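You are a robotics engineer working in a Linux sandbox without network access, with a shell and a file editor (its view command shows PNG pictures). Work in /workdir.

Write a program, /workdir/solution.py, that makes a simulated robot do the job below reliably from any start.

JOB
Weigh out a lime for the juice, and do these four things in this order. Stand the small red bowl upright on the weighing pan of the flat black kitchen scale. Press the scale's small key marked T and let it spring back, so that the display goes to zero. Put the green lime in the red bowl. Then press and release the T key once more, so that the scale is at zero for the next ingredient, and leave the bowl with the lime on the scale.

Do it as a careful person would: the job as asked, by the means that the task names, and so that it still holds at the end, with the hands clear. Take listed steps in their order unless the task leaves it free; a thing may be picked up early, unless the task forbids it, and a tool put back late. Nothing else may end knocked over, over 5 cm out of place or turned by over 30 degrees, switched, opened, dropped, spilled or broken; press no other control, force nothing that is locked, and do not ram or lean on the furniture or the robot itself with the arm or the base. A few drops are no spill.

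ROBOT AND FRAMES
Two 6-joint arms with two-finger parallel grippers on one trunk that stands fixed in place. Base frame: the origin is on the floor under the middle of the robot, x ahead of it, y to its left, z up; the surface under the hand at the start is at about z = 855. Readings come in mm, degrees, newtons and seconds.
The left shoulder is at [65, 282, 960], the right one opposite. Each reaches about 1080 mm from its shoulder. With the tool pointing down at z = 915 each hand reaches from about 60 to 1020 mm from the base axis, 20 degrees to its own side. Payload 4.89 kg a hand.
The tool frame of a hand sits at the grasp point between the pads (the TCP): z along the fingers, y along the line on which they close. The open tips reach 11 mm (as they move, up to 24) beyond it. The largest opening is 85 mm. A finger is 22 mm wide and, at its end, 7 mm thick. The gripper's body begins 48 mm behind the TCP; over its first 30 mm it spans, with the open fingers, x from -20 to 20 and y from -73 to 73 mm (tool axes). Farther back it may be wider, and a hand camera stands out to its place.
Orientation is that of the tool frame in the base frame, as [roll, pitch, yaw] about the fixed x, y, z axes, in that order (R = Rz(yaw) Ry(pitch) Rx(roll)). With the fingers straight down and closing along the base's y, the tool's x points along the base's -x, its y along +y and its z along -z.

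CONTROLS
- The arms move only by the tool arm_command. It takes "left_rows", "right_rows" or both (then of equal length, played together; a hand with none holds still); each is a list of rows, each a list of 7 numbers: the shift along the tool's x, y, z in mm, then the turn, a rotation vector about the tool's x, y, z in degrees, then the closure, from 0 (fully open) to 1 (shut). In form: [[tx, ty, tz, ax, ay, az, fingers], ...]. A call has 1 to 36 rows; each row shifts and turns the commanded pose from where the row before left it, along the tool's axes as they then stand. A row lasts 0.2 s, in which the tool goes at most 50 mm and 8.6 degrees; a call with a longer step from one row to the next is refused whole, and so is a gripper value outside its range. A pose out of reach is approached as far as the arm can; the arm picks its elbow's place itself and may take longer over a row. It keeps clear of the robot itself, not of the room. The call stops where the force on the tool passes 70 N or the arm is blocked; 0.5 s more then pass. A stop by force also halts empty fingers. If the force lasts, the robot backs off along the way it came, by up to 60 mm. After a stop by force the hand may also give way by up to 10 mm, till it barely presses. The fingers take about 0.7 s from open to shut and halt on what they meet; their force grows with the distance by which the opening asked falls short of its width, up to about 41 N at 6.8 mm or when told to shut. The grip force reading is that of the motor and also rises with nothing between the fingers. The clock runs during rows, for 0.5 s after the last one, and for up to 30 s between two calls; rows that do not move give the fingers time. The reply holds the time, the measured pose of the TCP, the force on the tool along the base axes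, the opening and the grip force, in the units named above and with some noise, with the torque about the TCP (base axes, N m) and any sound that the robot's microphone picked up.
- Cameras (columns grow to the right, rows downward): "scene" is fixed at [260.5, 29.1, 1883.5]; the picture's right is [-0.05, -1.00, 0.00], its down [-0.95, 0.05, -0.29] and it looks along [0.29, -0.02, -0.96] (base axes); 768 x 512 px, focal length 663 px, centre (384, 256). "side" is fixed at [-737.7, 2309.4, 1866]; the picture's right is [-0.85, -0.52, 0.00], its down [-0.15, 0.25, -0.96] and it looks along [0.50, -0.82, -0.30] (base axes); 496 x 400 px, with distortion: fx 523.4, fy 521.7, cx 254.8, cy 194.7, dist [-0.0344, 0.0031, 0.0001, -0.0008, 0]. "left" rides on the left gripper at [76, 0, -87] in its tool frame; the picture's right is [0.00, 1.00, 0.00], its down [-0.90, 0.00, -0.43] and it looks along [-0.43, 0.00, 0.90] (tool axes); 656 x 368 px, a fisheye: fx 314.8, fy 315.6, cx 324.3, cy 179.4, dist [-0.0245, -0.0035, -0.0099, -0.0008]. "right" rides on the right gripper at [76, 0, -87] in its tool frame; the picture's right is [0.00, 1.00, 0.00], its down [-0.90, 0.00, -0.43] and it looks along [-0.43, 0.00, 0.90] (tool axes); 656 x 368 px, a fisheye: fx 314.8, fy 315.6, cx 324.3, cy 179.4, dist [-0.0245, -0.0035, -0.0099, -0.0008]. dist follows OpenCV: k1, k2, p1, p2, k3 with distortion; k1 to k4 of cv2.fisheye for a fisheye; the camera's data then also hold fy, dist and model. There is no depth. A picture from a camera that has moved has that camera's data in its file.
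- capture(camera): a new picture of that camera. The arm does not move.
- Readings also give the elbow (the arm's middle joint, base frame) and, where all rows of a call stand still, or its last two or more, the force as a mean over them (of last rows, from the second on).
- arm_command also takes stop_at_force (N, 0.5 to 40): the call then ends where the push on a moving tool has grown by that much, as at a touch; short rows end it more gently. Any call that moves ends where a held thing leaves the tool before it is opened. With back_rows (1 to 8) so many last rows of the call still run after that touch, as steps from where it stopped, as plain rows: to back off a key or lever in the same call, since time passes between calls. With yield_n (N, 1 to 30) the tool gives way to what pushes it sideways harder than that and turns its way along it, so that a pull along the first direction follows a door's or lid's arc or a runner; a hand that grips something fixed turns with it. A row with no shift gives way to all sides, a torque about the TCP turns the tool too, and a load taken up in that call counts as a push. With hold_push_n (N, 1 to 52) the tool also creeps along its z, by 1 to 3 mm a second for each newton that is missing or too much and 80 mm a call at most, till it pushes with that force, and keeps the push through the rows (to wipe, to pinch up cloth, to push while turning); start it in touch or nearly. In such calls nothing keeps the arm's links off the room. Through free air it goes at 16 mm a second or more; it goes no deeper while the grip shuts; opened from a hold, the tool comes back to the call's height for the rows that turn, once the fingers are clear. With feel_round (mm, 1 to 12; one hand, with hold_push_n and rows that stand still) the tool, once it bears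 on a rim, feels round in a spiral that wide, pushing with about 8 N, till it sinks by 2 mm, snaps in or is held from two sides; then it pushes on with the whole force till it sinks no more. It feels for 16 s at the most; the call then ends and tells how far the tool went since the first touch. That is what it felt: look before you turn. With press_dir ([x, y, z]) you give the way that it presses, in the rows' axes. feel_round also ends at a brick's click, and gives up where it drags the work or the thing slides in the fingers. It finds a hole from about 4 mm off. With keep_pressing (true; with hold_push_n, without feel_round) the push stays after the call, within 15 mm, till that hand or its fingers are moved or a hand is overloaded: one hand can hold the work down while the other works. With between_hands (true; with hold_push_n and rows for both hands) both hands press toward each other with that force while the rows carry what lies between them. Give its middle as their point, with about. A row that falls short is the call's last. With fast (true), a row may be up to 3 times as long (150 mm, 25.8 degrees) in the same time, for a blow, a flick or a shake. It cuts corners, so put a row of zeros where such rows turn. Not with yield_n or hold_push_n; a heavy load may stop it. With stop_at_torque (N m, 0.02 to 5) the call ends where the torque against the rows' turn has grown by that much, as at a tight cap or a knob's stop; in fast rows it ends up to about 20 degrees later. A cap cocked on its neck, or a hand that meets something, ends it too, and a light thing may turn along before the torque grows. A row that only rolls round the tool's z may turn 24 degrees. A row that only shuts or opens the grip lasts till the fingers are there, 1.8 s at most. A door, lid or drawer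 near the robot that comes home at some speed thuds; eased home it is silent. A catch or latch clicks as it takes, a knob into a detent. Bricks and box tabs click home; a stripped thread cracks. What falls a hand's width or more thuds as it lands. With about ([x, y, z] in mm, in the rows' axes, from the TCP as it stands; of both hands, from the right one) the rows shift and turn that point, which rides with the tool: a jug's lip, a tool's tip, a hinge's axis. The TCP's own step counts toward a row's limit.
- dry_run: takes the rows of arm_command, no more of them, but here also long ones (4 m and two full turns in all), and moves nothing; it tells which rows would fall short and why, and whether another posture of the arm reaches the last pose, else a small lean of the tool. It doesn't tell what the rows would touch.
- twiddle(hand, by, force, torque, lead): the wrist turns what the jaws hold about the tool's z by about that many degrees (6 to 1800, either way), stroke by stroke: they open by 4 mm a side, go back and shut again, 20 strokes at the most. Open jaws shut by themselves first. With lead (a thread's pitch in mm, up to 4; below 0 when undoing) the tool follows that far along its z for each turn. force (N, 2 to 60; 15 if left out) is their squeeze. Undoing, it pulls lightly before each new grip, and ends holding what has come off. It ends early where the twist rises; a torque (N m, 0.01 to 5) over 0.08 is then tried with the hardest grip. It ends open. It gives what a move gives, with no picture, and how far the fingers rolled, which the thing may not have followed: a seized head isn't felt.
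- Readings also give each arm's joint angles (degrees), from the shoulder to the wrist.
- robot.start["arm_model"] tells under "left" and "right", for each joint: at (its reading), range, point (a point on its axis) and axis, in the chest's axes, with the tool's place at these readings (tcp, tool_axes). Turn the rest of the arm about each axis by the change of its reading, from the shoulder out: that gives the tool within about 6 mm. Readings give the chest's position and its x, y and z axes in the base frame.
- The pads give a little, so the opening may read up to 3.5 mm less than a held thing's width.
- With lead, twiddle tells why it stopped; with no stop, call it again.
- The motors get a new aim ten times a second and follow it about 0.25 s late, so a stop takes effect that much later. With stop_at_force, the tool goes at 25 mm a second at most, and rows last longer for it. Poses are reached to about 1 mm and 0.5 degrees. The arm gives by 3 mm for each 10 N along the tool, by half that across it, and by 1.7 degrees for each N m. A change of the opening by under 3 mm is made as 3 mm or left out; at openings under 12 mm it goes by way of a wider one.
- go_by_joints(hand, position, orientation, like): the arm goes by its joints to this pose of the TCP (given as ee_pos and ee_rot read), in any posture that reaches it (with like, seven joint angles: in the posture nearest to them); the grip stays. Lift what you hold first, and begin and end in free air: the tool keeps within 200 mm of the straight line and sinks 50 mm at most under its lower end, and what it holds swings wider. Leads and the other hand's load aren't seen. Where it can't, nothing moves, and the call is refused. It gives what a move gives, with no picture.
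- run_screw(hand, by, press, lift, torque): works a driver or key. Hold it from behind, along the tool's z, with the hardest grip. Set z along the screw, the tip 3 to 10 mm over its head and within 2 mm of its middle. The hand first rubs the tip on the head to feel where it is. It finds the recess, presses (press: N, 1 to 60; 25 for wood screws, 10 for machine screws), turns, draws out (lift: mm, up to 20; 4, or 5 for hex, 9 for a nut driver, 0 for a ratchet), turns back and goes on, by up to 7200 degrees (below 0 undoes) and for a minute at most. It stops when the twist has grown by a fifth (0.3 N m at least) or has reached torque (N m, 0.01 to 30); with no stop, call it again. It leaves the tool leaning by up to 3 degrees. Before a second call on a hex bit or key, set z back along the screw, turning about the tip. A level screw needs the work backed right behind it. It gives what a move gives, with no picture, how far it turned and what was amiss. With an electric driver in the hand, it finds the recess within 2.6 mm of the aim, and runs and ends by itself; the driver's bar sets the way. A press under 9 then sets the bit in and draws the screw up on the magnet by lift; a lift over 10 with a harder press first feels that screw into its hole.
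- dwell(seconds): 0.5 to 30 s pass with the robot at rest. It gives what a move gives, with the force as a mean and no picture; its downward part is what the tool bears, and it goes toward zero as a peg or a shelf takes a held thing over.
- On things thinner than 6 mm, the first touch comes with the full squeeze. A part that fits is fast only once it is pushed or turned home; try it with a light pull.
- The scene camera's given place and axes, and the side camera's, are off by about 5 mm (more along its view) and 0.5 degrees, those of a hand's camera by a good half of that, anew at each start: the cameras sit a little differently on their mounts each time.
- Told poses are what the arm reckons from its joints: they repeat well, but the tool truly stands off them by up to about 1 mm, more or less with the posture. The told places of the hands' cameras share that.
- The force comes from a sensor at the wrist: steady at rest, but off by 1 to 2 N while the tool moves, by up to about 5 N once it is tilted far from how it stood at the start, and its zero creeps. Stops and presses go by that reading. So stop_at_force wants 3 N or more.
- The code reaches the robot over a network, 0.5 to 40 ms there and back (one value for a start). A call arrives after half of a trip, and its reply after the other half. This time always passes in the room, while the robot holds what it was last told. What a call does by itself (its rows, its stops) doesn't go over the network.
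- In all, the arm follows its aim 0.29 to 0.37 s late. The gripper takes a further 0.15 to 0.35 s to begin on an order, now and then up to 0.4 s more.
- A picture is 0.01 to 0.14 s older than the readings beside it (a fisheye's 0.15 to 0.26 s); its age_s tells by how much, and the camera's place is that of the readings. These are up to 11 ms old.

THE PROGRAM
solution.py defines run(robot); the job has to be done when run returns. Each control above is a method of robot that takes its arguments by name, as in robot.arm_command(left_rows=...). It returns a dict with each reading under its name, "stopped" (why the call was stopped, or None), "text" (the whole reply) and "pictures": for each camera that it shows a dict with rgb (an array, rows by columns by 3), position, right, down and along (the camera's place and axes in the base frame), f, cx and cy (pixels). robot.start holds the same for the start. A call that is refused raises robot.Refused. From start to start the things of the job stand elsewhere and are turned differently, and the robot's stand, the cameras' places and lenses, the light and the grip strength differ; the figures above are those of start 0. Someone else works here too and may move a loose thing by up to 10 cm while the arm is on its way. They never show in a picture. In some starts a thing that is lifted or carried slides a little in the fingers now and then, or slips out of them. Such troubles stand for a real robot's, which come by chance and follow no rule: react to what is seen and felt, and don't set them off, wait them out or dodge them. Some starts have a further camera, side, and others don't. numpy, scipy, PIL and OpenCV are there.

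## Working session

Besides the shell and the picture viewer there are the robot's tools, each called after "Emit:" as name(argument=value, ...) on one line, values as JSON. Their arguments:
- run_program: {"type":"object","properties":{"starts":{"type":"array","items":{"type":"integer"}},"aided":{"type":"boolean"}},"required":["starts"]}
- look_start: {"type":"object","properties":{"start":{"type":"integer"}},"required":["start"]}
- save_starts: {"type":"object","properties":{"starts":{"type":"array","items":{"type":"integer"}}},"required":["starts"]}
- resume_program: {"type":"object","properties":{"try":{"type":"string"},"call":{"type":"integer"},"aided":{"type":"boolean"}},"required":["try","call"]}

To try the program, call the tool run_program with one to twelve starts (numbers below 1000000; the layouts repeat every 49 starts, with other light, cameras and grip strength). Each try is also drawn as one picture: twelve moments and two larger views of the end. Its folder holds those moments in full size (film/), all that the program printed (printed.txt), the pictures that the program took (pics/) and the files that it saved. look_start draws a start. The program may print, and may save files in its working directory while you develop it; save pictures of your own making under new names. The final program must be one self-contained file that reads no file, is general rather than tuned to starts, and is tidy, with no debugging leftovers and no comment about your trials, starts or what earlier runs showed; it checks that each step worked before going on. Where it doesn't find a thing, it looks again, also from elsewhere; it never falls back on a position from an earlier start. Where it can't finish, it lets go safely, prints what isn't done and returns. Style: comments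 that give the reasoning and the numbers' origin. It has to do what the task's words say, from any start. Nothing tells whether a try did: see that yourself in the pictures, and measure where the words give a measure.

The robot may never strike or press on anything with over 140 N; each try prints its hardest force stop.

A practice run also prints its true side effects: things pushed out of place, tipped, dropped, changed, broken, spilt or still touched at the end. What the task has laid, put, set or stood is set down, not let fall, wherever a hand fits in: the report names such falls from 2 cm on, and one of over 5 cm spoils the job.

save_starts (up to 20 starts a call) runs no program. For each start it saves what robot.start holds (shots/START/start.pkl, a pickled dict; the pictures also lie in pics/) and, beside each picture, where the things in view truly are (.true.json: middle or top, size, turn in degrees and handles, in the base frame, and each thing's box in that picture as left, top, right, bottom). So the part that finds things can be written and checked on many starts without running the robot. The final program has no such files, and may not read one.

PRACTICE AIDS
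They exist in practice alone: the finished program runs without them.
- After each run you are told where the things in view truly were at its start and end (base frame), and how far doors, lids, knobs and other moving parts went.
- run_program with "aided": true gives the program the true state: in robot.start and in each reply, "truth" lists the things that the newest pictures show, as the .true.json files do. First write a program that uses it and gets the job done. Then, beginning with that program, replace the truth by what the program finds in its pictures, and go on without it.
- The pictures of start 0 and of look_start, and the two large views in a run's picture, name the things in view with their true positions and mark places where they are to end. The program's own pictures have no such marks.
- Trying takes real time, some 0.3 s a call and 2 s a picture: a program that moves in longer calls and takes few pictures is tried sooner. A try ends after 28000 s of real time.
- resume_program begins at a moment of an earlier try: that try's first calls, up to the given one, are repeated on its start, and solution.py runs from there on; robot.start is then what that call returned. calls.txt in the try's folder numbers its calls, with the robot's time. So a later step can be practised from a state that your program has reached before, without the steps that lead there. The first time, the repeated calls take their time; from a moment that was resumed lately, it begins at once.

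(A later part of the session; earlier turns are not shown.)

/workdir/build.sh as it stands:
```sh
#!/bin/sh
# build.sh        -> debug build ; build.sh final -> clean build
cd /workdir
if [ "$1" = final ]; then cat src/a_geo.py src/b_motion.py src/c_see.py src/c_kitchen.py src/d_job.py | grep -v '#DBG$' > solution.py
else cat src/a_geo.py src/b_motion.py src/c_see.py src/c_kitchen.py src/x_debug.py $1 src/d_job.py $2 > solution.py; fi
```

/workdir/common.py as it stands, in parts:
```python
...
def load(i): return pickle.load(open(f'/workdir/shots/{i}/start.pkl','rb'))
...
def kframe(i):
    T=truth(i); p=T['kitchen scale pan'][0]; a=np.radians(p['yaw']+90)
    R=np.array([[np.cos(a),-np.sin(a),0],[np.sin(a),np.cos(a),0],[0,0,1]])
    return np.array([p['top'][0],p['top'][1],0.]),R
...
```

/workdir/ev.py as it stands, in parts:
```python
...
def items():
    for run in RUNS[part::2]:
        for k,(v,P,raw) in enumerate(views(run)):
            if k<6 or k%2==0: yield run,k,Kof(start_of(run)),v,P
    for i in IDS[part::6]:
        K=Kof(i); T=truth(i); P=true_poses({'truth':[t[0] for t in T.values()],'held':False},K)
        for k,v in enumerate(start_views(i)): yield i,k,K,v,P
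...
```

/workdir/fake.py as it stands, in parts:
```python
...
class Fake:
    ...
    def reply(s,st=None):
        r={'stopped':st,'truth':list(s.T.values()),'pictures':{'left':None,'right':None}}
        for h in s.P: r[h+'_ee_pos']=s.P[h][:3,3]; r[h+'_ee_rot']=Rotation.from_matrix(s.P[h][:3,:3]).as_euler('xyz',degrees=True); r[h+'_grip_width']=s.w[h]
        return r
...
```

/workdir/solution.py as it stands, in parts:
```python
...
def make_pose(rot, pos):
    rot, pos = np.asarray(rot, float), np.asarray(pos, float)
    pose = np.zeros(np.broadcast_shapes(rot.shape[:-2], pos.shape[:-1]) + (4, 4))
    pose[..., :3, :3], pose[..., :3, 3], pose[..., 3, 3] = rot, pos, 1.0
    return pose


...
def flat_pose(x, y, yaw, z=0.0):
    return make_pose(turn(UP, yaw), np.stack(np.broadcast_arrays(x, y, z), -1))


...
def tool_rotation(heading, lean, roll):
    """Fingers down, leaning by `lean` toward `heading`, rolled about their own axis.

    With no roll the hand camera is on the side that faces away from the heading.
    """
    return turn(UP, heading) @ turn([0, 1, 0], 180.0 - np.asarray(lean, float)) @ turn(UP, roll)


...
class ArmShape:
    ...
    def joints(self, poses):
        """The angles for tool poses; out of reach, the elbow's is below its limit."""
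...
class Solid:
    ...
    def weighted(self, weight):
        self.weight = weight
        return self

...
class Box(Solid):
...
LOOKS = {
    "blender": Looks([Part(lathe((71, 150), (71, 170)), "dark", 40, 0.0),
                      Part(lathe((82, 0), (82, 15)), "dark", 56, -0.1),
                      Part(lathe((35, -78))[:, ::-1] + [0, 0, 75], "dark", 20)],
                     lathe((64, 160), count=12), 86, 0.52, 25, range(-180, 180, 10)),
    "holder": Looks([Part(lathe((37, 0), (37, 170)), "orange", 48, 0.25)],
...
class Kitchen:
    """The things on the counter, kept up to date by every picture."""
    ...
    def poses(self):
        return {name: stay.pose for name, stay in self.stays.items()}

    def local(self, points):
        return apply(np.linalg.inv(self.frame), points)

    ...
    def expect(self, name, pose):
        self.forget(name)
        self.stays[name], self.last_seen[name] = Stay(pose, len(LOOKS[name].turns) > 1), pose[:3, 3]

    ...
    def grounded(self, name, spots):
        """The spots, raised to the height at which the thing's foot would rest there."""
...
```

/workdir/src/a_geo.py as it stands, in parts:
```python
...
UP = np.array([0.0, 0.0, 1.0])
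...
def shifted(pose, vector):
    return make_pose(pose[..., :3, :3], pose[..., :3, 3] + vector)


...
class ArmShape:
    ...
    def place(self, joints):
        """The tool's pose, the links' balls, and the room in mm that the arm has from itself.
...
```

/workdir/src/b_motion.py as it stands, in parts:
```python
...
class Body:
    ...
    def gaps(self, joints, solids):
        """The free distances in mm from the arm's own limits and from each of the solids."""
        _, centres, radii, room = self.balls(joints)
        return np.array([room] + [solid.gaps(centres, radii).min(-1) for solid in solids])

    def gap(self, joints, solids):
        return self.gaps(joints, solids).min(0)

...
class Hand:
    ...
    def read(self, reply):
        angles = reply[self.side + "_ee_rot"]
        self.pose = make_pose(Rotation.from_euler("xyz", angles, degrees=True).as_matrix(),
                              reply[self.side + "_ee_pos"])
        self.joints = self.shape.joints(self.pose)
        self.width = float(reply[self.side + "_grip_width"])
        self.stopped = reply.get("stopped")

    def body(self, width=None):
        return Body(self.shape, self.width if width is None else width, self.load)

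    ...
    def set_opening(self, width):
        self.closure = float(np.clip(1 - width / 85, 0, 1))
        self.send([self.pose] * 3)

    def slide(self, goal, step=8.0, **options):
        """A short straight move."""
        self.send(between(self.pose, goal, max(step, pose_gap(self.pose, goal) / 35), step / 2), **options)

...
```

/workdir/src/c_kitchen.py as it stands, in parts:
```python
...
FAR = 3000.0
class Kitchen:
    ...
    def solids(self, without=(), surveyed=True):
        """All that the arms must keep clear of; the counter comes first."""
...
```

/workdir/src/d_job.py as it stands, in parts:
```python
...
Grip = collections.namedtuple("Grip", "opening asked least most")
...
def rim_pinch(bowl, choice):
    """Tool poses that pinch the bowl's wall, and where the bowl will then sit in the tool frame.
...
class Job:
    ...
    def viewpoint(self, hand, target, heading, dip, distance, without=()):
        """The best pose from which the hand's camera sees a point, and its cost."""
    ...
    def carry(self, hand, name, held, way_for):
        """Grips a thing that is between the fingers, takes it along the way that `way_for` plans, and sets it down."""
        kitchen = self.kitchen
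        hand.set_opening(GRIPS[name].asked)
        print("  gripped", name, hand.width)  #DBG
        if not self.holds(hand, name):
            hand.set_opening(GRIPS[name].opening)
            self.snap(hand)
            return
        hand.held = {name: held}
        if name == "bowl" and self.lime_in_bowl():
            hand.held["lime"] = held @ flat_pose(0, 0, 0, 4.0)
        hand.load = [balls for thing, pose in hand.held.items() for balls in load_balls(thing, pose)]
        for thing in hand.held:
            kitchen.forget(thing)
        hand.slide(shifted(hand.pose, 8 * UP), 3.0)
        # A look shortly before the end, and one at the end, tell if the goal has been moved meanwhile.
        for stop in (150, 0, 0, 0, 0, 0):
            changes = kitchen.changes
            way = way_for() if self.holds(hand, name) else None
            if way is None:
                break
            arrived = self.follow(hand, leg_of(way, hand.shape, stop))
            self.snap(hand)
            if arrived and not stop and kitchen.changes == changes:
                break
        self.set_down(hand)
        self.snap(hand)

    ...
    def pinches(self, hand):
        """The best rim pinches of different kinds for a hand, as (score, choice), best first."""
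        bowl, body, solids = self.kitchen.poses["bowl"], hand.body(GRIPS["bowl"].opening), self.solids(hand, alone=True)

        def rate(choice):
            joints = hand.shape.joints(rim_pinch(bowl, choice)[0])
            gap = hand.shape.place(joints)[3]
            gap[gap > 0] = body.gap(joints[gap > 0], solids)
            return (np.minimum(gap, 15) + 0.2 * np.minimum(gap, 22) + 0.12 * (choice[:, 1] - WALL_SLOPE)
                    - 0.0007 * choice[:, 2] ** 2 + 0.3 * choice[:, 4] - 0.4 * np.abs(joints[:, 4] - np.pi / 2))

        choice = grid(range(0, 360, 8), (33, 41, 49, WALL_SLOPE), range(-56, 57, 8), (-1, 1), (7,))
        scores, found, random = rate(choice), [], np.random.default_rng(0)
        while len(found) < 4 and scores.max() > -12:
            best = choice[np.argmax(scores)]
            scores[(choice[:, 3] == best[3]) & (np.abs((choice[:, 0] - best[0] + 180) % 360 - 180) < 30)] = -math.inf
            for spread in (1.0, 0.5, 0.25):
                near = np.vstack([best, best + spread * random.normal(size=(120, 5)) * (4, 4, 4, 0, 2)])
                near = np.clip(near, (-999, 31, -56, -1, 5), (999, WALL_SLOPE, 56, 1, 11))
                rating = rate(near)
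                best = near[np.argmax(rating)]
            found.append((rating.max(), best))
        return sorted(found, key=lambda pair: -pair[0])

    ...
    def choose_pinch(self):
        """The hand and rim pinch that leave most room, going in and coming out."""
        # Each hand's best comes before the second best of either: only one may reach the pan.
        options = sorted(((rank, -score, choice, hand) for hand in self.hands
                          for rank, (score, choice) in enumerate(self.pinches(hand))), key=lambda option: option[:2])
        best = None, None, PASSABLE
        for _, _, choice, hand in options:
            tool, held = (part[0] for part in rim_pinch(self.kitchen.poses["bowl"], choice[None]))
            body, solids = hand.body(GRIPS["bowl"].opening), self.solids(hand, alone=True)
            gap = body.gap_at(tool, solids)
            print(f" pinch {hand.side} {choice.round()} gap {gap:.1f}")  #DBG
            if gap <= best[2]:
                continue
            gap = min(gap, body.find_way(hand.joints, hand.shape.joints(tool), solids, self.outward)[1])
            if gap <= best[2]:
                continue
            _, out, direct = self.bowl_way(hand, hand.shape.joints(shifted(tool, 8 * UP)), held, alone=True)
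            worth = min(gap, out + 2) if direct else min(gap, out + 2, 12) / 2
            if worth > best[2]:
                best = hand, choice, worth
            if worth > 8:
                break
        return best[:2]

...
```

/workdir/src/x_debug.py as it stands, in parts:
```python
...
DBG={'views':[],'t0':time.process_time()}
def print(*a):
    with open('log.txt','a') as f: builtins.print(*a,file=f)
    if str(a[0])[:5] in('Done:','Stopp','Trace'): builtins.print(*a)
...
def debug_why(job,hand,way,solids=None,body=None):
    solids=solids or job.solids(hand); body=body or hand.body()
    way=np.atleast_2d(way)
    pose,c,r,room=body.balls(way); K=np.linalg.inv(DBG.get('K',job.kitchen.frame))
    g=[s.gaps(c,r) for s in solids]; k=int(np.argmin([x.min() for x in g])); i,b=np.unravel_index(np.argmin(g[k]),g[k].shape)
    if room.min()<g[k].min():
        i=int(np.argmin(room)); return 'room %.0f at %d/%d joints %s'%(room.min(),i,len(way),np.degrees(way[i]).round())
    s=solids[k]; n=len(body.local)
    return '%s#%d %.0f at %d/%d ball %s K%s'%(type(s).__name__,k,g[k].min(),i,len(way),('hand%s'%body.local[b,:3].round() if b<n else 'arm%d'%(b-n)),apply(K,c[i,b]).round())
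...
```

View /workdir/v/crop.png

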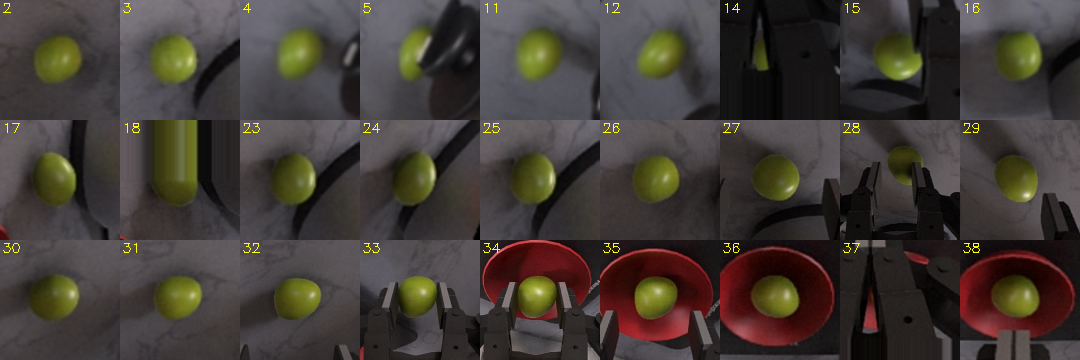

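```bash
cd /workdir && python3 - <<'EOF'
p='/workdir/src/b_motion.py'; s=open(p).read()
s=s.replace('''        self.stopped = reply.get("stopped")
''','''        self.stopped = reply.get("stopped")
        self.force = reply[self.side + "_gripper_force"]  #DBG
        if self.stopped: print("  reply:", self.stopped, self.width, self.force)  #DBG
''')
open(p,'w').write(s)
p='/workdir/src/d_job.py'; s=open(p).read()
s=s.replace('print("  gripped", name, hand.width)','print("  gripped", name, hand.width, hand.force)')
open(p,'w').write(s)
EOF
cat > src/x_squeeze.py <<'EOF'


_carry=Job.carry
def _c(self,hand,name,held,way_for):
    if name=='lime':
        for w in (44,41,38,35,32,28):
            hand.set_opening(w); print('SQ',w,hand.width,hand.force)
        hand.set_opening(58)
        for w in (36,58,34,58):
            hand.set_opening(w); print('SQ',w,hand.width,hand.force)
    _carry(self,hand,name,held,way_for)
    if name=='lime':
        hand.slide(shifted(hand.pose,20*UP))
        for w in (58,36,58,34,58,28,58):
            hand.set_opening(w); print('EMPTY',w,hand.width,hand.force)
Job.carry=_c
EOF
./build.sh "" src/x_squeeze.py
```

```text
(no output)
```

Emit:
run_program(starts=[2004,2003], aided=true)

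```text
start 2004: the program ran to its end; ended at 253 s after 135 calls; force stops 0; side effects: none; picture: runs/021_start2004/film.png
truly, at the start (base frame, mm): dip bowl middle [875.0, 370.0, 871.0], turned -90.0 degrees; kitchen scale pan top [698.0, -280.0, 873.0], turned -90.0 degrees; kitchen scale tare button middle [594.0, -335.0, 874.0], slid to -0.0 (shut 0.0, open 2.0); lime middle [724.0, 27.0, 876.0], turned 80.0 degrees; carrot piece middle [596.0, -100.0, 870.0], turned -90.0 degrees; carrot piece middle [596.0, -60.0, 870.0], turned -90.0 degrees; carrot piece middle [596.0, -20.0, 870.0], turned -90.0 degrees; kitchen scale middle [680.0, -280.0, 864.0], turned -90.0 degrees; blender dial middle [667.0, 148.0, 930.0], turned to 0.0 degrees (shut 0.0, open 90.0); blender jar middle [773.0, 143.0, 1126.0], turned -70.0 degrees; wooden spoon middle [758.0, 457.0, 1016.0], turned -90.0 degrees; juicer pusher middle [800.0, 625.0, 1134.0], turned -90.0 degrees; juicer dial middle [752.0, 521.0, 925.0], turned to 0.0 degrees (shut 0.0, open 60.0); blender base middle [765.0, 165.0, 947.0], turned -80.0 degrees; blender lid middle [765.0, 165.0, 1244.0], turned -70.0 degrees; wooden turner middle [770.0, 440.0, 1012.0], turned -90.0 degrees
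truly, at the end (base frame, mm): dip bowl middle [699.0, -279.0, 889.0], turned -135.0 degrees; kitchen scale pan top [698.0, -280.0, 873.0], turned -90.0 degrees; kitchen scale tare button middle [594.0, -335.0, 874.0], slid to -0.0 (shut 0.0, open 2.0); lime middle [707.0, -273.0, 898.0], turned 150.0 degrees; kitchen scale middle [680.0, -280.0, 864.0], turned -90.0 degrees; carrot piece middle [596.0, -100.0, 870.0], turned -90.0 degrees; carrot piece middle [596.0, -60.0, 870.0], turned -90.0 degrees; carrot piece middle [596.0, -20.0, 870.0], turned -90.0 degrees; evaporated milk tin middle [745.0, -616.0, 905.0], turned -154.0 degrees; jam cabinet door middle [682.0, -572.0, 1308.0], turned to 0.0 degrees (shut 0.0, open 92.0); skimmer middle [961.0, -100.0, 1136.0], turned -90.0 degrees; linen drawer middle [727.0, -263.0, 650.0], slid to 0.0 (shut 0.0, open 300.0)
truly, parts that move: kitchen scale tare button slides from 0 (shut) to 2 (open) mm: -0 at the start, -0 to 1.6 on the way, -0 at the end; blender dial turns from 0 (shut) to 90 (open) degrees: 0 at the start, 0 to 0 on the way, 0 at the end; juicer dial turns from 0 (shut) to 60 (open) degrees: 0 at the start, 0 to 0 on the way, 0 at the end; plate cabinet door turns from 0 (shut) to 92 (open) degrees: 0 at the start, 0 to 0 on the way, 0 at the end; jam cabinet door turns from 0 (shut) to 92 (open) degrees: 0 at the start, 0 to 0 on the way, 0 at the end; linen drawer slides from 0 (shut) to 300 (open) mm: 0 at the start, 0 to 0 on the way, 0 at the end
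Done: the bowl with the lime is on the scale, and the display reads 0 g.

start 2003: the program ran to its end; ended at 243 s after 128 calls; force stops 0; side effects: none; picture: runs/021_start2003/film.png
truly, at the start (base frame, mm): dip bowl middle [825.0, 320.0, 871.0], turned -90.0 degrees; kitchen scale pan top [648.0, -330.0, 873.0], turned -90.0 degrees; kitchen scale tare button middle [544.0, -385.0, 874.0], slid to -0.0 (shut 0.0, open 2.0); lime middle [637.0, -193.0, 876.0], turned 45.0 degrees; blender lid middle [715.0, 115.0, 1244.0], turned -70.0 degrees; blender jar middle [723.0, 93.0, 1126.0], turned -70.0 degrees; mug middle [700.0, 201.0, 1389.0], turned -125.0 degrees; wooden turner middle [721.0, 390.0, 1012.0], turned -90.0 degrees; wooden spoon middle [731.0, 372.0, 1000.0], turned -85.0 degrees; mug middle [693.0, 310.0, 1391.0], turned -115.0 degrees; wooden spoon middle [708.0, 407.0, 1016.0], turned -90.0 degrees; blender dial middle [618.0, 98.0, 930.0], turned to 0.0 degrees (shut 0.0, open 90.0); blender base middle [715.0, 115.0, 947.0], turned -80.0 degrees; anise tea box middle [694.0, -122.0, 1381.0], turned -92.0 degrees; tea cup middle [710.0, 214.0, 1469.0], turned -90.0 degrees; kitchen scale middle [630.0, -330.0, 864.0], turned -90.0 degrees
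truly, at the end (base frame, mm): dip bowl middle [645.0, -324.0, 889.0], turned -168.0 degrees; kitchen scale pan top [648.0, -330.0, 873.0], turned -90.0 degrees; kitchen scale tare button middle [544.0, -385.0, 874.0], slid to -0.0 (shut 0.0, open 2.0); lime middle [639.0, -308.0, 897.0], turned -2.0 degrees; kitchen scale middle [630.0, -330.0, 864.0], turned -90.0 degrees; carrot piece middle [546.0, -150.0, 870.0], turned -90.0 degrees; carrot piece middle [546.0, -110.0, 870.0], turned -90.0 degrees; carrot piece middle [546.0, -70.0, 870.0], turned -90.0 degrees; blender dial middle [618.0, 98.0, 930.0], turned to 0.0 degrees (shut 0.0, open 90.0); blender jar middle [723.0, 93.0, 1126.0], turned -70.0 degrees; blender lid middle [715.0, 115.0, 1244.0], turned -70.0 degrees; evaporated milk tin middle [695.0, -666.0, 905.0], turned -154.0 degrees; jam cabinet door middle [632.0, -623.0, 1308.0], turned to 0.0 degrees (shut 0.0, open 92.0); blender base middle [715.0, 115.0, 947.0], turned -80.0 degrees; caramel jar middle [694.0, -668.0, 1220.0], turned -108.0 degrees; skimmer middle [910.0, -150.0, 1136.0], turned -90.0 degrees
truly, parts that move: kitchen scale tare button slides from 0 (shut) to 2 (open) mm: -0 at the start, -0 to 1.6 on the way, -0 at the end; blender dial turns from 0 (shut) to 90 (open) degrees: 0 at the start, 0 to 0 on the way, 0 at the end; jam cabinet door turns from 0 (shut) to 92 (open) degrees: 0 at the start, 0 to 0 on the way, 0 at the end; juicer dial turns from 0 (shut) to 60 (open) degrees: 0 at the start, 0 to 0 on the way, 0 at the end; linen drawer slides from 0 (shut) to 300 (open) mm: 0 at the start, 0 to 0 on the way, 0 at the end
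Done: the bowl with the lime is on the scale, and the display reads 0 g.
```

```bash
cd /workdir && for d in runs/021_*; do grep "SQ\|EMPTY\|gripped\|reply" $d/log.txt | tr '\n' ';'; echo; done
```

```text
  gripped bowl 4.0 22.7;  reply: stopped in row 15 (left hand): the force on the tool changed by as much as was asked; the commanded pose now lies on the row's line, as far along as the tool got 4.0 22.1;  reply: stopped in row 16 (right hand): the force on the tool changed by as much as was asked; the commanded pose now lies on the row's line, as far along as the tool got 0.0 17.8;SQ 44 43.9 0.0;SQ 41 40.9 0.0;SQ 38 38.3 0.8;SQ 35 37.3 7.3;SQ 32 36.7 14.1;SQ 28 36.0 24.6;SQ 36 37.6 3.9;SQ 58 58.0 0.1;SQ 34 36.7 8.8;SQ 58 58.0 0.0;  gripped lime 36.0 25.7;  reply: stopped in row 11 (right hand): the force on the tool changed by as much as was asked; the commanded pose now lies on the row's line, as far along as the tool got 36.0 25.4;EMPTY 58 58.3 0.1;EMPTY 36 36.4 0.0;EMPTY 58 58.3 0.1;EMPTY 34 34.4 0.1;EMPTY 58 58.3 0.0;EMPTY 28 27.5 0.1;EMPTY 58 58.3 0.0;  reply: stopped in row 15 (right hand): the force on the tool changed by as much as was asked; the commanded pose now lies on the row's line, as far along as the tool got 0.0 16.8;
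  gripped bowl 5.1 35.5;  reply: stopped in row 15 (left hand): the held thing left the tool; the commanded pose is now the measured one 0.0 27.7;  gripped bowl 3.6 32.9;  reply: stopped in row 13 (left hand): the force on the tool changed by as much as was asked; the commanded pose now lies on the row's line, as far along as the tool got 3.3 33.4;  reply: stopped in row 16 (right hand): the force on the tool changed by as much as was asked; the commanded pose now lies on the row's line, as far along as the tool got 0.0 27.8;SQ 44 43.5 0.0;SQ 41 40.8 0.2;SQ 38 38.7 1.1;SQ 35 37.5 8.3;SQ 32 36.9 18.4;SQ 28 34.8 22.5;SQ 36 36.9 1.4;SQ 58 58.5 0.1;SQ 34 36.0 5.7;SQ 58 57.9 0.1;  gripped lime 34.8 22.2;  reply: stopped in row 11 (right hand): the force on the tool changed by as much as was asked; the commanded pose now lies on the row's line, as far along as the tool got 34.8 22.3;EMPTY 58 58.5 0.1;EMPTY 36 36.3 0.1;EMPTY 58 58.5 0.1;EMPTY 34 34.5 0.0;EMPTY 58 58.5 0.1;EMPTY 28 28.5 0.1;EMPTY 58 58.5 0.1;  reply: stopped in row 16 (right hand): the force on the tool changed by as much as was asked; the commanded pose now lies on the row's line, as far along as the tool got 0.0 27.3;
```

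```bash
cd /workdir
sed -n '/gripped bowl 5.1/,/gripped bowl 3.6/p' runs/021_start2003/log.txt | cut -c1-170; grep -n "GRIPS = " src/d_job.py; ls src
```

```text
12:GRIPS = {"bowl": Grip(24.0, 0.0, 1.5, 12.0), "lime": Grip(58.0, 28.0, 31.0, 46.0)}
a_geo.py
b_motion.py
c_kitchen.py
c_see.py
d_job.py
old_job.py
x_debug.py
x_drop.py
x_explore.py
x_explore2.py
x_pinch.py
x_probe.py
x_squeeze.py
x_stub.py
```

```bash
cd /workdir && grep -n "gripped\|STOPPED\|reply\|set down" runs/021_start2003/log.txt | cut -c1-150 | head; awk '/held thing left/{f=1} f&&n<12{print; n++}' runs/021_start2003/log.txt | cut -c1-170
```

```text
41:  gripped bowl 4.0 22.7
47:  set down: holds True 4.0
48:  reply: stopped in row 15 (left hand): the force on the tool changed by as much as was asked; the commanded pose now lies on the row's line, as fa
61:  reply: stopped in row 16 (right hand): the force on the tool changed by as much as was asked; the commanded pose now lies on the row's line, as f
86:  gripped lime 36.0 25.7
91:  set down: holds True 36.0
92:  reply: stopped in row 11 (right hand): the force on the tool changed by as much as was asked; the commanded pose now lies on the row's line, as f
111:  reply: stopped in row 15 (right hand): the force on the tool changed by as much as was asked; the commanded pose now lies on the row's line, as 
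```

```bash
cd /workdir; awk '/gripped bowl/{f=1} f&&n<16{print; n++}' runs/021_start2004/log.txt | cut -c1-170
cat > feas.py <<'EOF'
"""offline: which bowl spots can be gripped and carried. usage: feas.py start 'x0,x1,dx' 'y0,y1,dy'"""
import sys,time,importlib.util,numpy as np,builtins
from common import load,kframe
spec=importlib.util.spec_from_file_location('S','/workdir/solution.py'); S=importlib.util.module_from_spec(spec); spec.loader.exec_module(S)
LOG=[]
S.print=lambda *a: LOG.append(' '.join(map(str,a)))
class R:
    class Refused(Exception): pass
def make(i,bowl,lime=(0,200)):
    r=R(); r.start=load(i); job=S.Job(r); o,Rk=kframe(i); K=S.make_pose(Rk,[o[0],o[1],855.])
    fr=K@S.flat_pose(-150,0,0); fr=fr@S.flat_pose(0,-(fr[:3,3]@fr[:3,1]),0)
    k=job.kitchen=S.Kitchen(job.hands,fr); job.surveyed=True
    if hasattr(S,'DBG'): S.DBG['K']=K
    for n,(x,y,a) in dict(scale=(-19.5,0,0),blender=(67,445,10),holder=(73.5,720,0),brush=(192,565,0),juicer=(100,903,0),bowl=(*bowl,0),lime=(*lime,0)).items():
        k.expect(n,K@S.flat_pose(x,y,a))
    for n,s in k.stays.items():
        s.pose[:3,3]=k.grounded(n,s.pose[None,:3,3])[0]
        al,rad=k.local(s.pose[:3,3])[1],S.LOOKS[n].radius; k.ends=[min(k.ends[0],al-rad),max(k.ends[1],al+rad)]
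    k.carrots=[S.Box(K,[-141,159,0],[-63,281,34]).weighted(1.5)]
    for h in job.hands:
        pose,c=job.viewpoint(h,k.poses['bowl'][:3,3]+[0,0,15],0,35,330,('bowl','lime'))
        if c>500: pose=S.make_pose(S.tool_rotation(0,0,0),[350,h.shape.base[1]*1.5,1130])
        h.pose=pose; h.joints=h.shape.joints(pose)
    return job
def free(x,y):
    return x<=240 and x>-100 and all(np.hypot(x-a,y-b)>r+50 for a,b,r in((67,445,82),(73.5,720,37),(192,565,20),(100,903,100)))
if __name__=='__main__':
    i=int(sys.argv[1]); xs=range(*map(int,sys.argv[2].split(','))); ys=range(*map(int,sys.argv[3].split(',')))
    print('start',i,kframe(i)[0][:2]); print('     '+''.join('%6d'%y for y in ys)); t0=time.time()
    for x in xs:
        row=''
        for y in ys:
            if not free(x,y): row+='     .'; continue
            job=make(i,(x,y)); LOG.clear(); hand,choice=job.choose_pinch()
            b=[l for l in LOG if l.startswith(' chosen')]
            row+='%6s'%('X' if hand is None else b[-1].split()[1])
        print('%4d '%x+row,flush=True)
    print(round(time.time()-t0),'s')
EOF
python3 - <<'EOF'
p='/workdir/src/d_job.py'; s=open(p).read()
s=s.replace('Grip(58.0, 28.0, 31.0, 46.0)','Grip(58.0, 31.0, 33.0, 46.0)')
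s=s.replace('''                best = hand, choice, worth
''','''                best = hand, choice, worth
                print(f" chosen {hand.side[0] if not direct else hand.side[0].upper()}{min(gap, out + 2):.0f}")  #DBG
''')
open(p,'w').write(s)
EOF
./build.sh; python3 - <<'EOF'
import sys; sys.path.insert(0,'/workdir')
from common import *
import collections
d=collections.defaultdict(list)
for i in range(49):
    o,R=kframe(i); d[(round(o[0]/10)*10,round(o[1]/10)*10)].append(i)
for k,v in sorted(d.items()): print(k,v)
EOF
```

```text
  gripped bowl 5.1 35.5
  carry bowl left end 28.0 gap 13.0 worst 37 
  reply: stopped in row 15 (left hand): the held thing left the tool; the commanded pose is now the measured one 0.0 27.7
  STOPPED left None [-35.7 604.3  74.3] Post#16 34 at 0/1 ball hand[ 22. -70.  57.] K[ 22. 668.  38.]
   see 9 l bl69,446 br194,565 HO77,720 ju103,904 li28,307 sc-18,1 Z None ch 0 c 2
  set down: holds False 0.0
   see 10 l bl69,446 BO53,611 br194,564 HO77,721 ju103,904 li28,307 sc-18,1 Z None ch 1 c 2
STEP stand the bowl on the pan
 look left cost 8
  travel left gap 16.0 len 435 
   see 11 l BL69,446 BO52,611 BR194,565 HO76,721 JU103,904 LI27,307 sc-18,1 Z None ch 1 c 2
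 pinch left [186.  62.   0.   1.  11.] gap 20.4
  carry bowl left end 28.0 gap 16.7 worst 34 
  approach 220 gap 20.4 
  approach 120 gap 20.4 
   see 12 l BL69,446 BO52,612 BR194,565 ho77,721 ju103,904 li27,308 sc-18,1 Z None ch 1 c 2
(300, -690) [39]
(600, -380) [42]
(650, -330) [43]
(650, -280) [0, 3, 22, 31, 34]
(690, 300) [24]
(700, -330) [5, 9, 13, 17, 23, 25, 29, 38]
(700, -280) [1, 6, 8, 12, 14, 15, 16, 19, 20, 26, 28, 30, 33, 35, 41, 44, 45, 46]
(700, -230) [27, 32, 36, 40]
(750, -330) [4, 7]
(750, -280) [10, 11, 47, 48]
(750, -230) [2, 18, 21, 37]
```

```bash
cd /workdir && export OMP_NUM_THREADS=1 OPENBLAS_NUM_THREADS=1; (timeout 560 python3 feas.py 1 90,241,30 590,800,30 > v/f1.txt 2>&1 &) ; timeout 560 python3 feas.py 10 90,241,30 590,800,30 > v/f10.txt 2>&1; sleep 15; cat v/f1.txt v/f10.txt
```

```text
start 1 [ 698. -280.]
        590   620   650   680   710   740   770
  90    L12   L15     .     .     .     .     .
 120     L5   L19     .     .     .     .     .
 150      .     .   L18     .     .     .     .
 180      .     .   L15   L16   L15    L8     X
 210      .     .   L15   L15   L15    l7     X
 240      .    L5   L15   L11   L11    L3     X
119 s
start 10 [ 748. -280.]
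        590   620   650   680   710   740   770
  90    L12   L15     .     .     .     .     .
 120     L5   L20     .     .     .     .     .
 150      .     .   L18     .     .     .     .
 180      .     .   L15   L16   L15    L7     X
 210      .     .   L15   L15   L15    L8     X
 240      .    L5   L15   L11   L10    L3     X
126 s
```

```bash
cd /workdir
cat > f2.py <<'EOF'
from feas import *
i=int(sys.argv[1])
for xy in eval(sys.argv[2]):
    job=make(i,xy); print(xy)
    for hand in job.hands:
        for sc,ch in job.pinches(hand)[:2]:
            tool=S.rim_pinch(job.kitchen.poses['bowl'],ch[None])[0][0]; j=hand.shape.joints(tool); body=hand.body(24); sol=job.solids(hand,alone=True)
            g=body.gaps(j,sol); o=np.argsort(g)[:4]
            print(' ',hand.side[0],ch.round(),' | '.join('room %.0f'%g[0] if k==0 else '#%d '%(k-1)+S.debug_why(job,hand,j,[sol[k-1]],body).replace(' at 0/1 ball','').split('#0')[-1] for k in o))
print([(k,type(s).__name__) for k,s in enumerate(sol)])
EOF
python3 f2.py 1 '[(180,770),(210,770),(240,770),(210,790),(240,740)]'
```

```text
(180, 770)
  l [134.  62.  20.  -1.  11.] #18  -129 arm29 K[ 90. 921. 250.] | #19  -74 hand[  16.  -16. -105.] K[145. 886. 112.] | #7  -47 arm20 K[ -24. 1036.  261.] | room -0
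  l [273.  62. -16.   1.   8.] #16  -98 arm16 K[ 69. 730. 265.] | #2  -58 arm32 K[266. 601. 267.] | #1  -40 hand[  94.    7. -102.] K[307. 684. 100.] | room -0
(210, 770)
  l [110.  62.   4.  -1.  10.] #18  -145 arm28 K[103. 899. 260.] | #19  -66 hand[-49. -13. -84.] K[135. 853. 109.] | #7  -40 arm20 K[  16. 1029.  264.] | #2  -19 hand[  79.    7. -109.] K[261. 888. 132.]
  l [208.  62. -40.  -1.  11.] #15  -56 arm20 K[ 67. 716. 196.] | #16  -47 arm17 K[ 21. 689. 216.] | #12  -0 arm25 K[ 66. 562. 196.] | room -0
(240, 770)
  l [104.  62.  -7.  -1.  10.] #18  -137 arm28 K[100. 890. 247.] | #19  -59 hand[   0.    0. -122.] K[197. 871. 145.] | #2  -33 hand[  79.    7. -109.] K[277. 883. 145.] | #7  -31 arm20 K[  14. 1020.  245.]
  l [208.  62. -40.  -1.  11.] #15  -56 arm20 K[ 97. 716. 196.] | #16  -55 arm17 K[ 49. 689. 212.] | room -0 | #12 room -0 at 0/1 joints [  0.  59.  50. 110. 137. -52.]
(210, 790)
  l [289.  61.  18.   1.  10.] #16  -70 arm17 K[ 36. 728. 233.] | #15  -48 arm19 K[108. 732. 209.] | #2  -39 hand[  94.   -7. -102.] K[295. 706. 151.] | #1  -24 hand[  94.    7. -102.] K[299. 695. 144.]
  l [104.  62. -40.  -1.   7.] #18  -107 hand[   0.    0. -140.] K[ 87. 864. 132.] | #19  -90 hand[   0.    0. -122.] K[100. 860. 120.] | room -0 | #20 room -0 at 0/1 joints [ -27.   45.   88.  172.   60. -172.]
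(240, 740)
  l [271.  62.  54.   1.   9.] #15  3 arm19 K[-11. 744.  57.] | #20  10 hand[-12. -20. -20.] K[205. 707.  45.] | #0  15 hand[-8. 16. 21.] K[241. 686.  10.] | #19  23 arm20 K[-31. 770.  76.]
  l [216.  62. -40.  -1.  11.] #16  -49 arm17 K[ 81. 661. 224.] | #12  -23 arm26 K[ 99. 533. 219.] | #15  -22 arm17 K[ 81. 661. 224.] | #2  -17 arm32 K[225. 509. 217.]
[(0, 'Box'), (1, 'Box'), (2, 'Box'), (3, 'Box'), (4, 'Box'), (5, 'Box'), (6, 'Box'), (7, 'Box'), (8, 'Box'), (9, 'Box'), (10, 'Post'), (11, 'Post'), (12, 'Post'), (13, 'Post'), (14, 'Post'), (15, 'Post'), (16, 'Post'), (17, 'Post'), (18, 'Post'), (19, 'Post'), (20, 'Dish'), (21, 'Balls'), (22, 'Post'), (23, 'Box')]
```

```bash
cd /workdir && python3 - <<'EOF'
p='/workdir/src/d_job.py'; s=open(p).read()
s=s.replace('''            gap = hand.shape.place(joints)[3]
            gap[gap > 0] = body.gap(joints[gap > 0], solids)
''','''            gap, reached = np.full(len(choice), -FAR), hand.shape.place(joints)[3] > 0
            gap[reached] = body.gap(joints[reached], solids)
''')
s=s.replace("while len(found) < 4 and scores.max() > -12:","while len(found) < 4 and scores.max() > -40:")
open(p,'w').write(s)
EOF
./build.sh; python3 f2.py 1 '[(180,770),(210,770),(240,770),(210,790),(210,755)]' | cut -c1-230
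```

```text
(180, 770)
  l [296.  62.  56.   1.   7.] #15  -1 hand[-49. -13. -84.] K[ 98. 685.  46.] | room 1 | #12 room 1 at 0/1 joints [ -1.  53.  83. 189. 126. 172.] | #20 room 1 at 0/1 joints [ -1.  53.  83. 189. 126. 172.]
  l [294.  62.  50.  -1.   5.] #15  -4 arm19 K[ -6. 703.  84.] | #12  4 arm32 K[ 32. 561. 189.] | #20  15 hand[ 8. 16.  3.] K[178. 733.  37.] | #0  21 hand[  8. -16.  21.] K[199. 718.  12.]
(210, 770)
  l [286.  62.  55.   1.   5.] #15  -3 arm19 K[ -8. 724.  56.] | #20  13 hand[ -8. -16.  -6.] K[196. 730.  40.] | #0  20 hand[-8. 16. 21.] K[222. 716.  12.] | room 31
  l [258.  37.  27.   1.  11.] #15  -8 arm19 K[ -1. 701.  71.] | #12  2 arm32 K[ 33. 559. 177.] | #0  8 hand[-8. 16. 21.] K[197. 726.   7.] | #17  10 hand[  94.    7. -102.] K[206. 603. 108.]
(240, 770)
  l [276.  61.  53.   1.   8.] #15  -6 arm19 K[  0. 751.  60.] | #19  11 arm20 K[-21. 777.  78.] | #20  13 hand[-12. -20. -20.] K[208. 733.  46.] | #16  14 arm33 K[ 46. 627. 163.]
  l [248.  47.  26.   1.   6.] #15  -6 hand[ -49.   13. -109.] K[104. 698.  85.] | #16  -6 arm34 K[ 71. 631. 184.] | #19  17 arm20 K[-24. 771. 126.] | #0  18 hand[-8. 16. 21.] K[215. 724.  11.]
(210, 790)
  l [283.  62.  45.   1.  11.] #15  -10 hand[ -49.  -13. -109.] K[105. 707.  77.] | #16  1 arm31 K[ 62. 623. 184.] | #0  12 hand[-8. 16. 21.] K[222. 738.   9.] | #19  13 arm20 K[-19. 772. 111.]
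  l [206.  55. -22.  -1.   6.] #15  -18 hand[  6. -59. -69.] K[ 96. 703.  61.] | #16  -17 hand[   0.    0. -200.] K[103. 646. 193.] | #19  -4 hand[ 87.   7. -87.] K[ 90. 777. 137.] | #18  10 hand[ 87.   7. -87.] K[ 90. 777. 137.]
(210, 755)
  l [284.  62.  56.   1.   6.] #15  3 hand[ -49.  -13. -109.] K[ 93. 677.  58.] | #0  7 arm19 K[-14. 719.  51.] | #20  11 hand[-12. -20. -20.] K[181. 715.  45.] | #17  28 hand[  6.  59. -69.] K[172. 620.  45.]
  l [248.  40.  17.   1.  10.] #15  -4 hand[-49. -13. -84.] K[103. 694.  87.] | #12  -4 arm32 K[ 38. 554. 200.] | #17  -3 hand[  94.    7. -102.] K[203. 590. 109.] | #0  11 hand[-8. 16. 21.] K[187. 712.   8.]
[(0, 'Box'), (1, 'Box'), (2, 'Box'), (3, 'Box'), (4, 'Box'), (5, 'Box'), (6, 'Box'), (7, 'Box'), (8, 'Box'), (9, 'Box'), (10, 'Post'), (11, 'Post'), (12, 'Post'), (13, 'Post'), (14, 'Post'), (15, 'Post'), (16, 'Post'), (17, 'Post'
```

```bash
cd /workdir && cat build.sh && wc -l src/*.py
```

```text
#!/bin/sh
# build.sh        -> debug build ; build.sh final -> clean build
cd /workdir
if [ "$1" = final ]; then cat src/a_geo.py src/b_motion.py src/c_see.py src/c_kitchen.py src/d_job.py | grep -v '#DBG$' > solution.py
else cat src/a_geo.py src/b_motion.py src/c_see.py src/c_kitchen.py src/x_debug.py $1 src/d_job.py $2 > solution.py; fi
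   277 src/a_geo.py
   230 src/b_motion.py
   176 src/c_kitchen.py
   341 src/c_see.py
   549 src/d_job.py
   424 src/old_job.py
    30 src/x_debug.py
    18 src/x_drop.py
    41 src/x_explore.py
    40 src/x_explore2.py
    36 src/x_pinch.py
    35 src/x_probe.py
    16 src/x_squeeze.py
    53 src/x_stub.py
  2266 total
```

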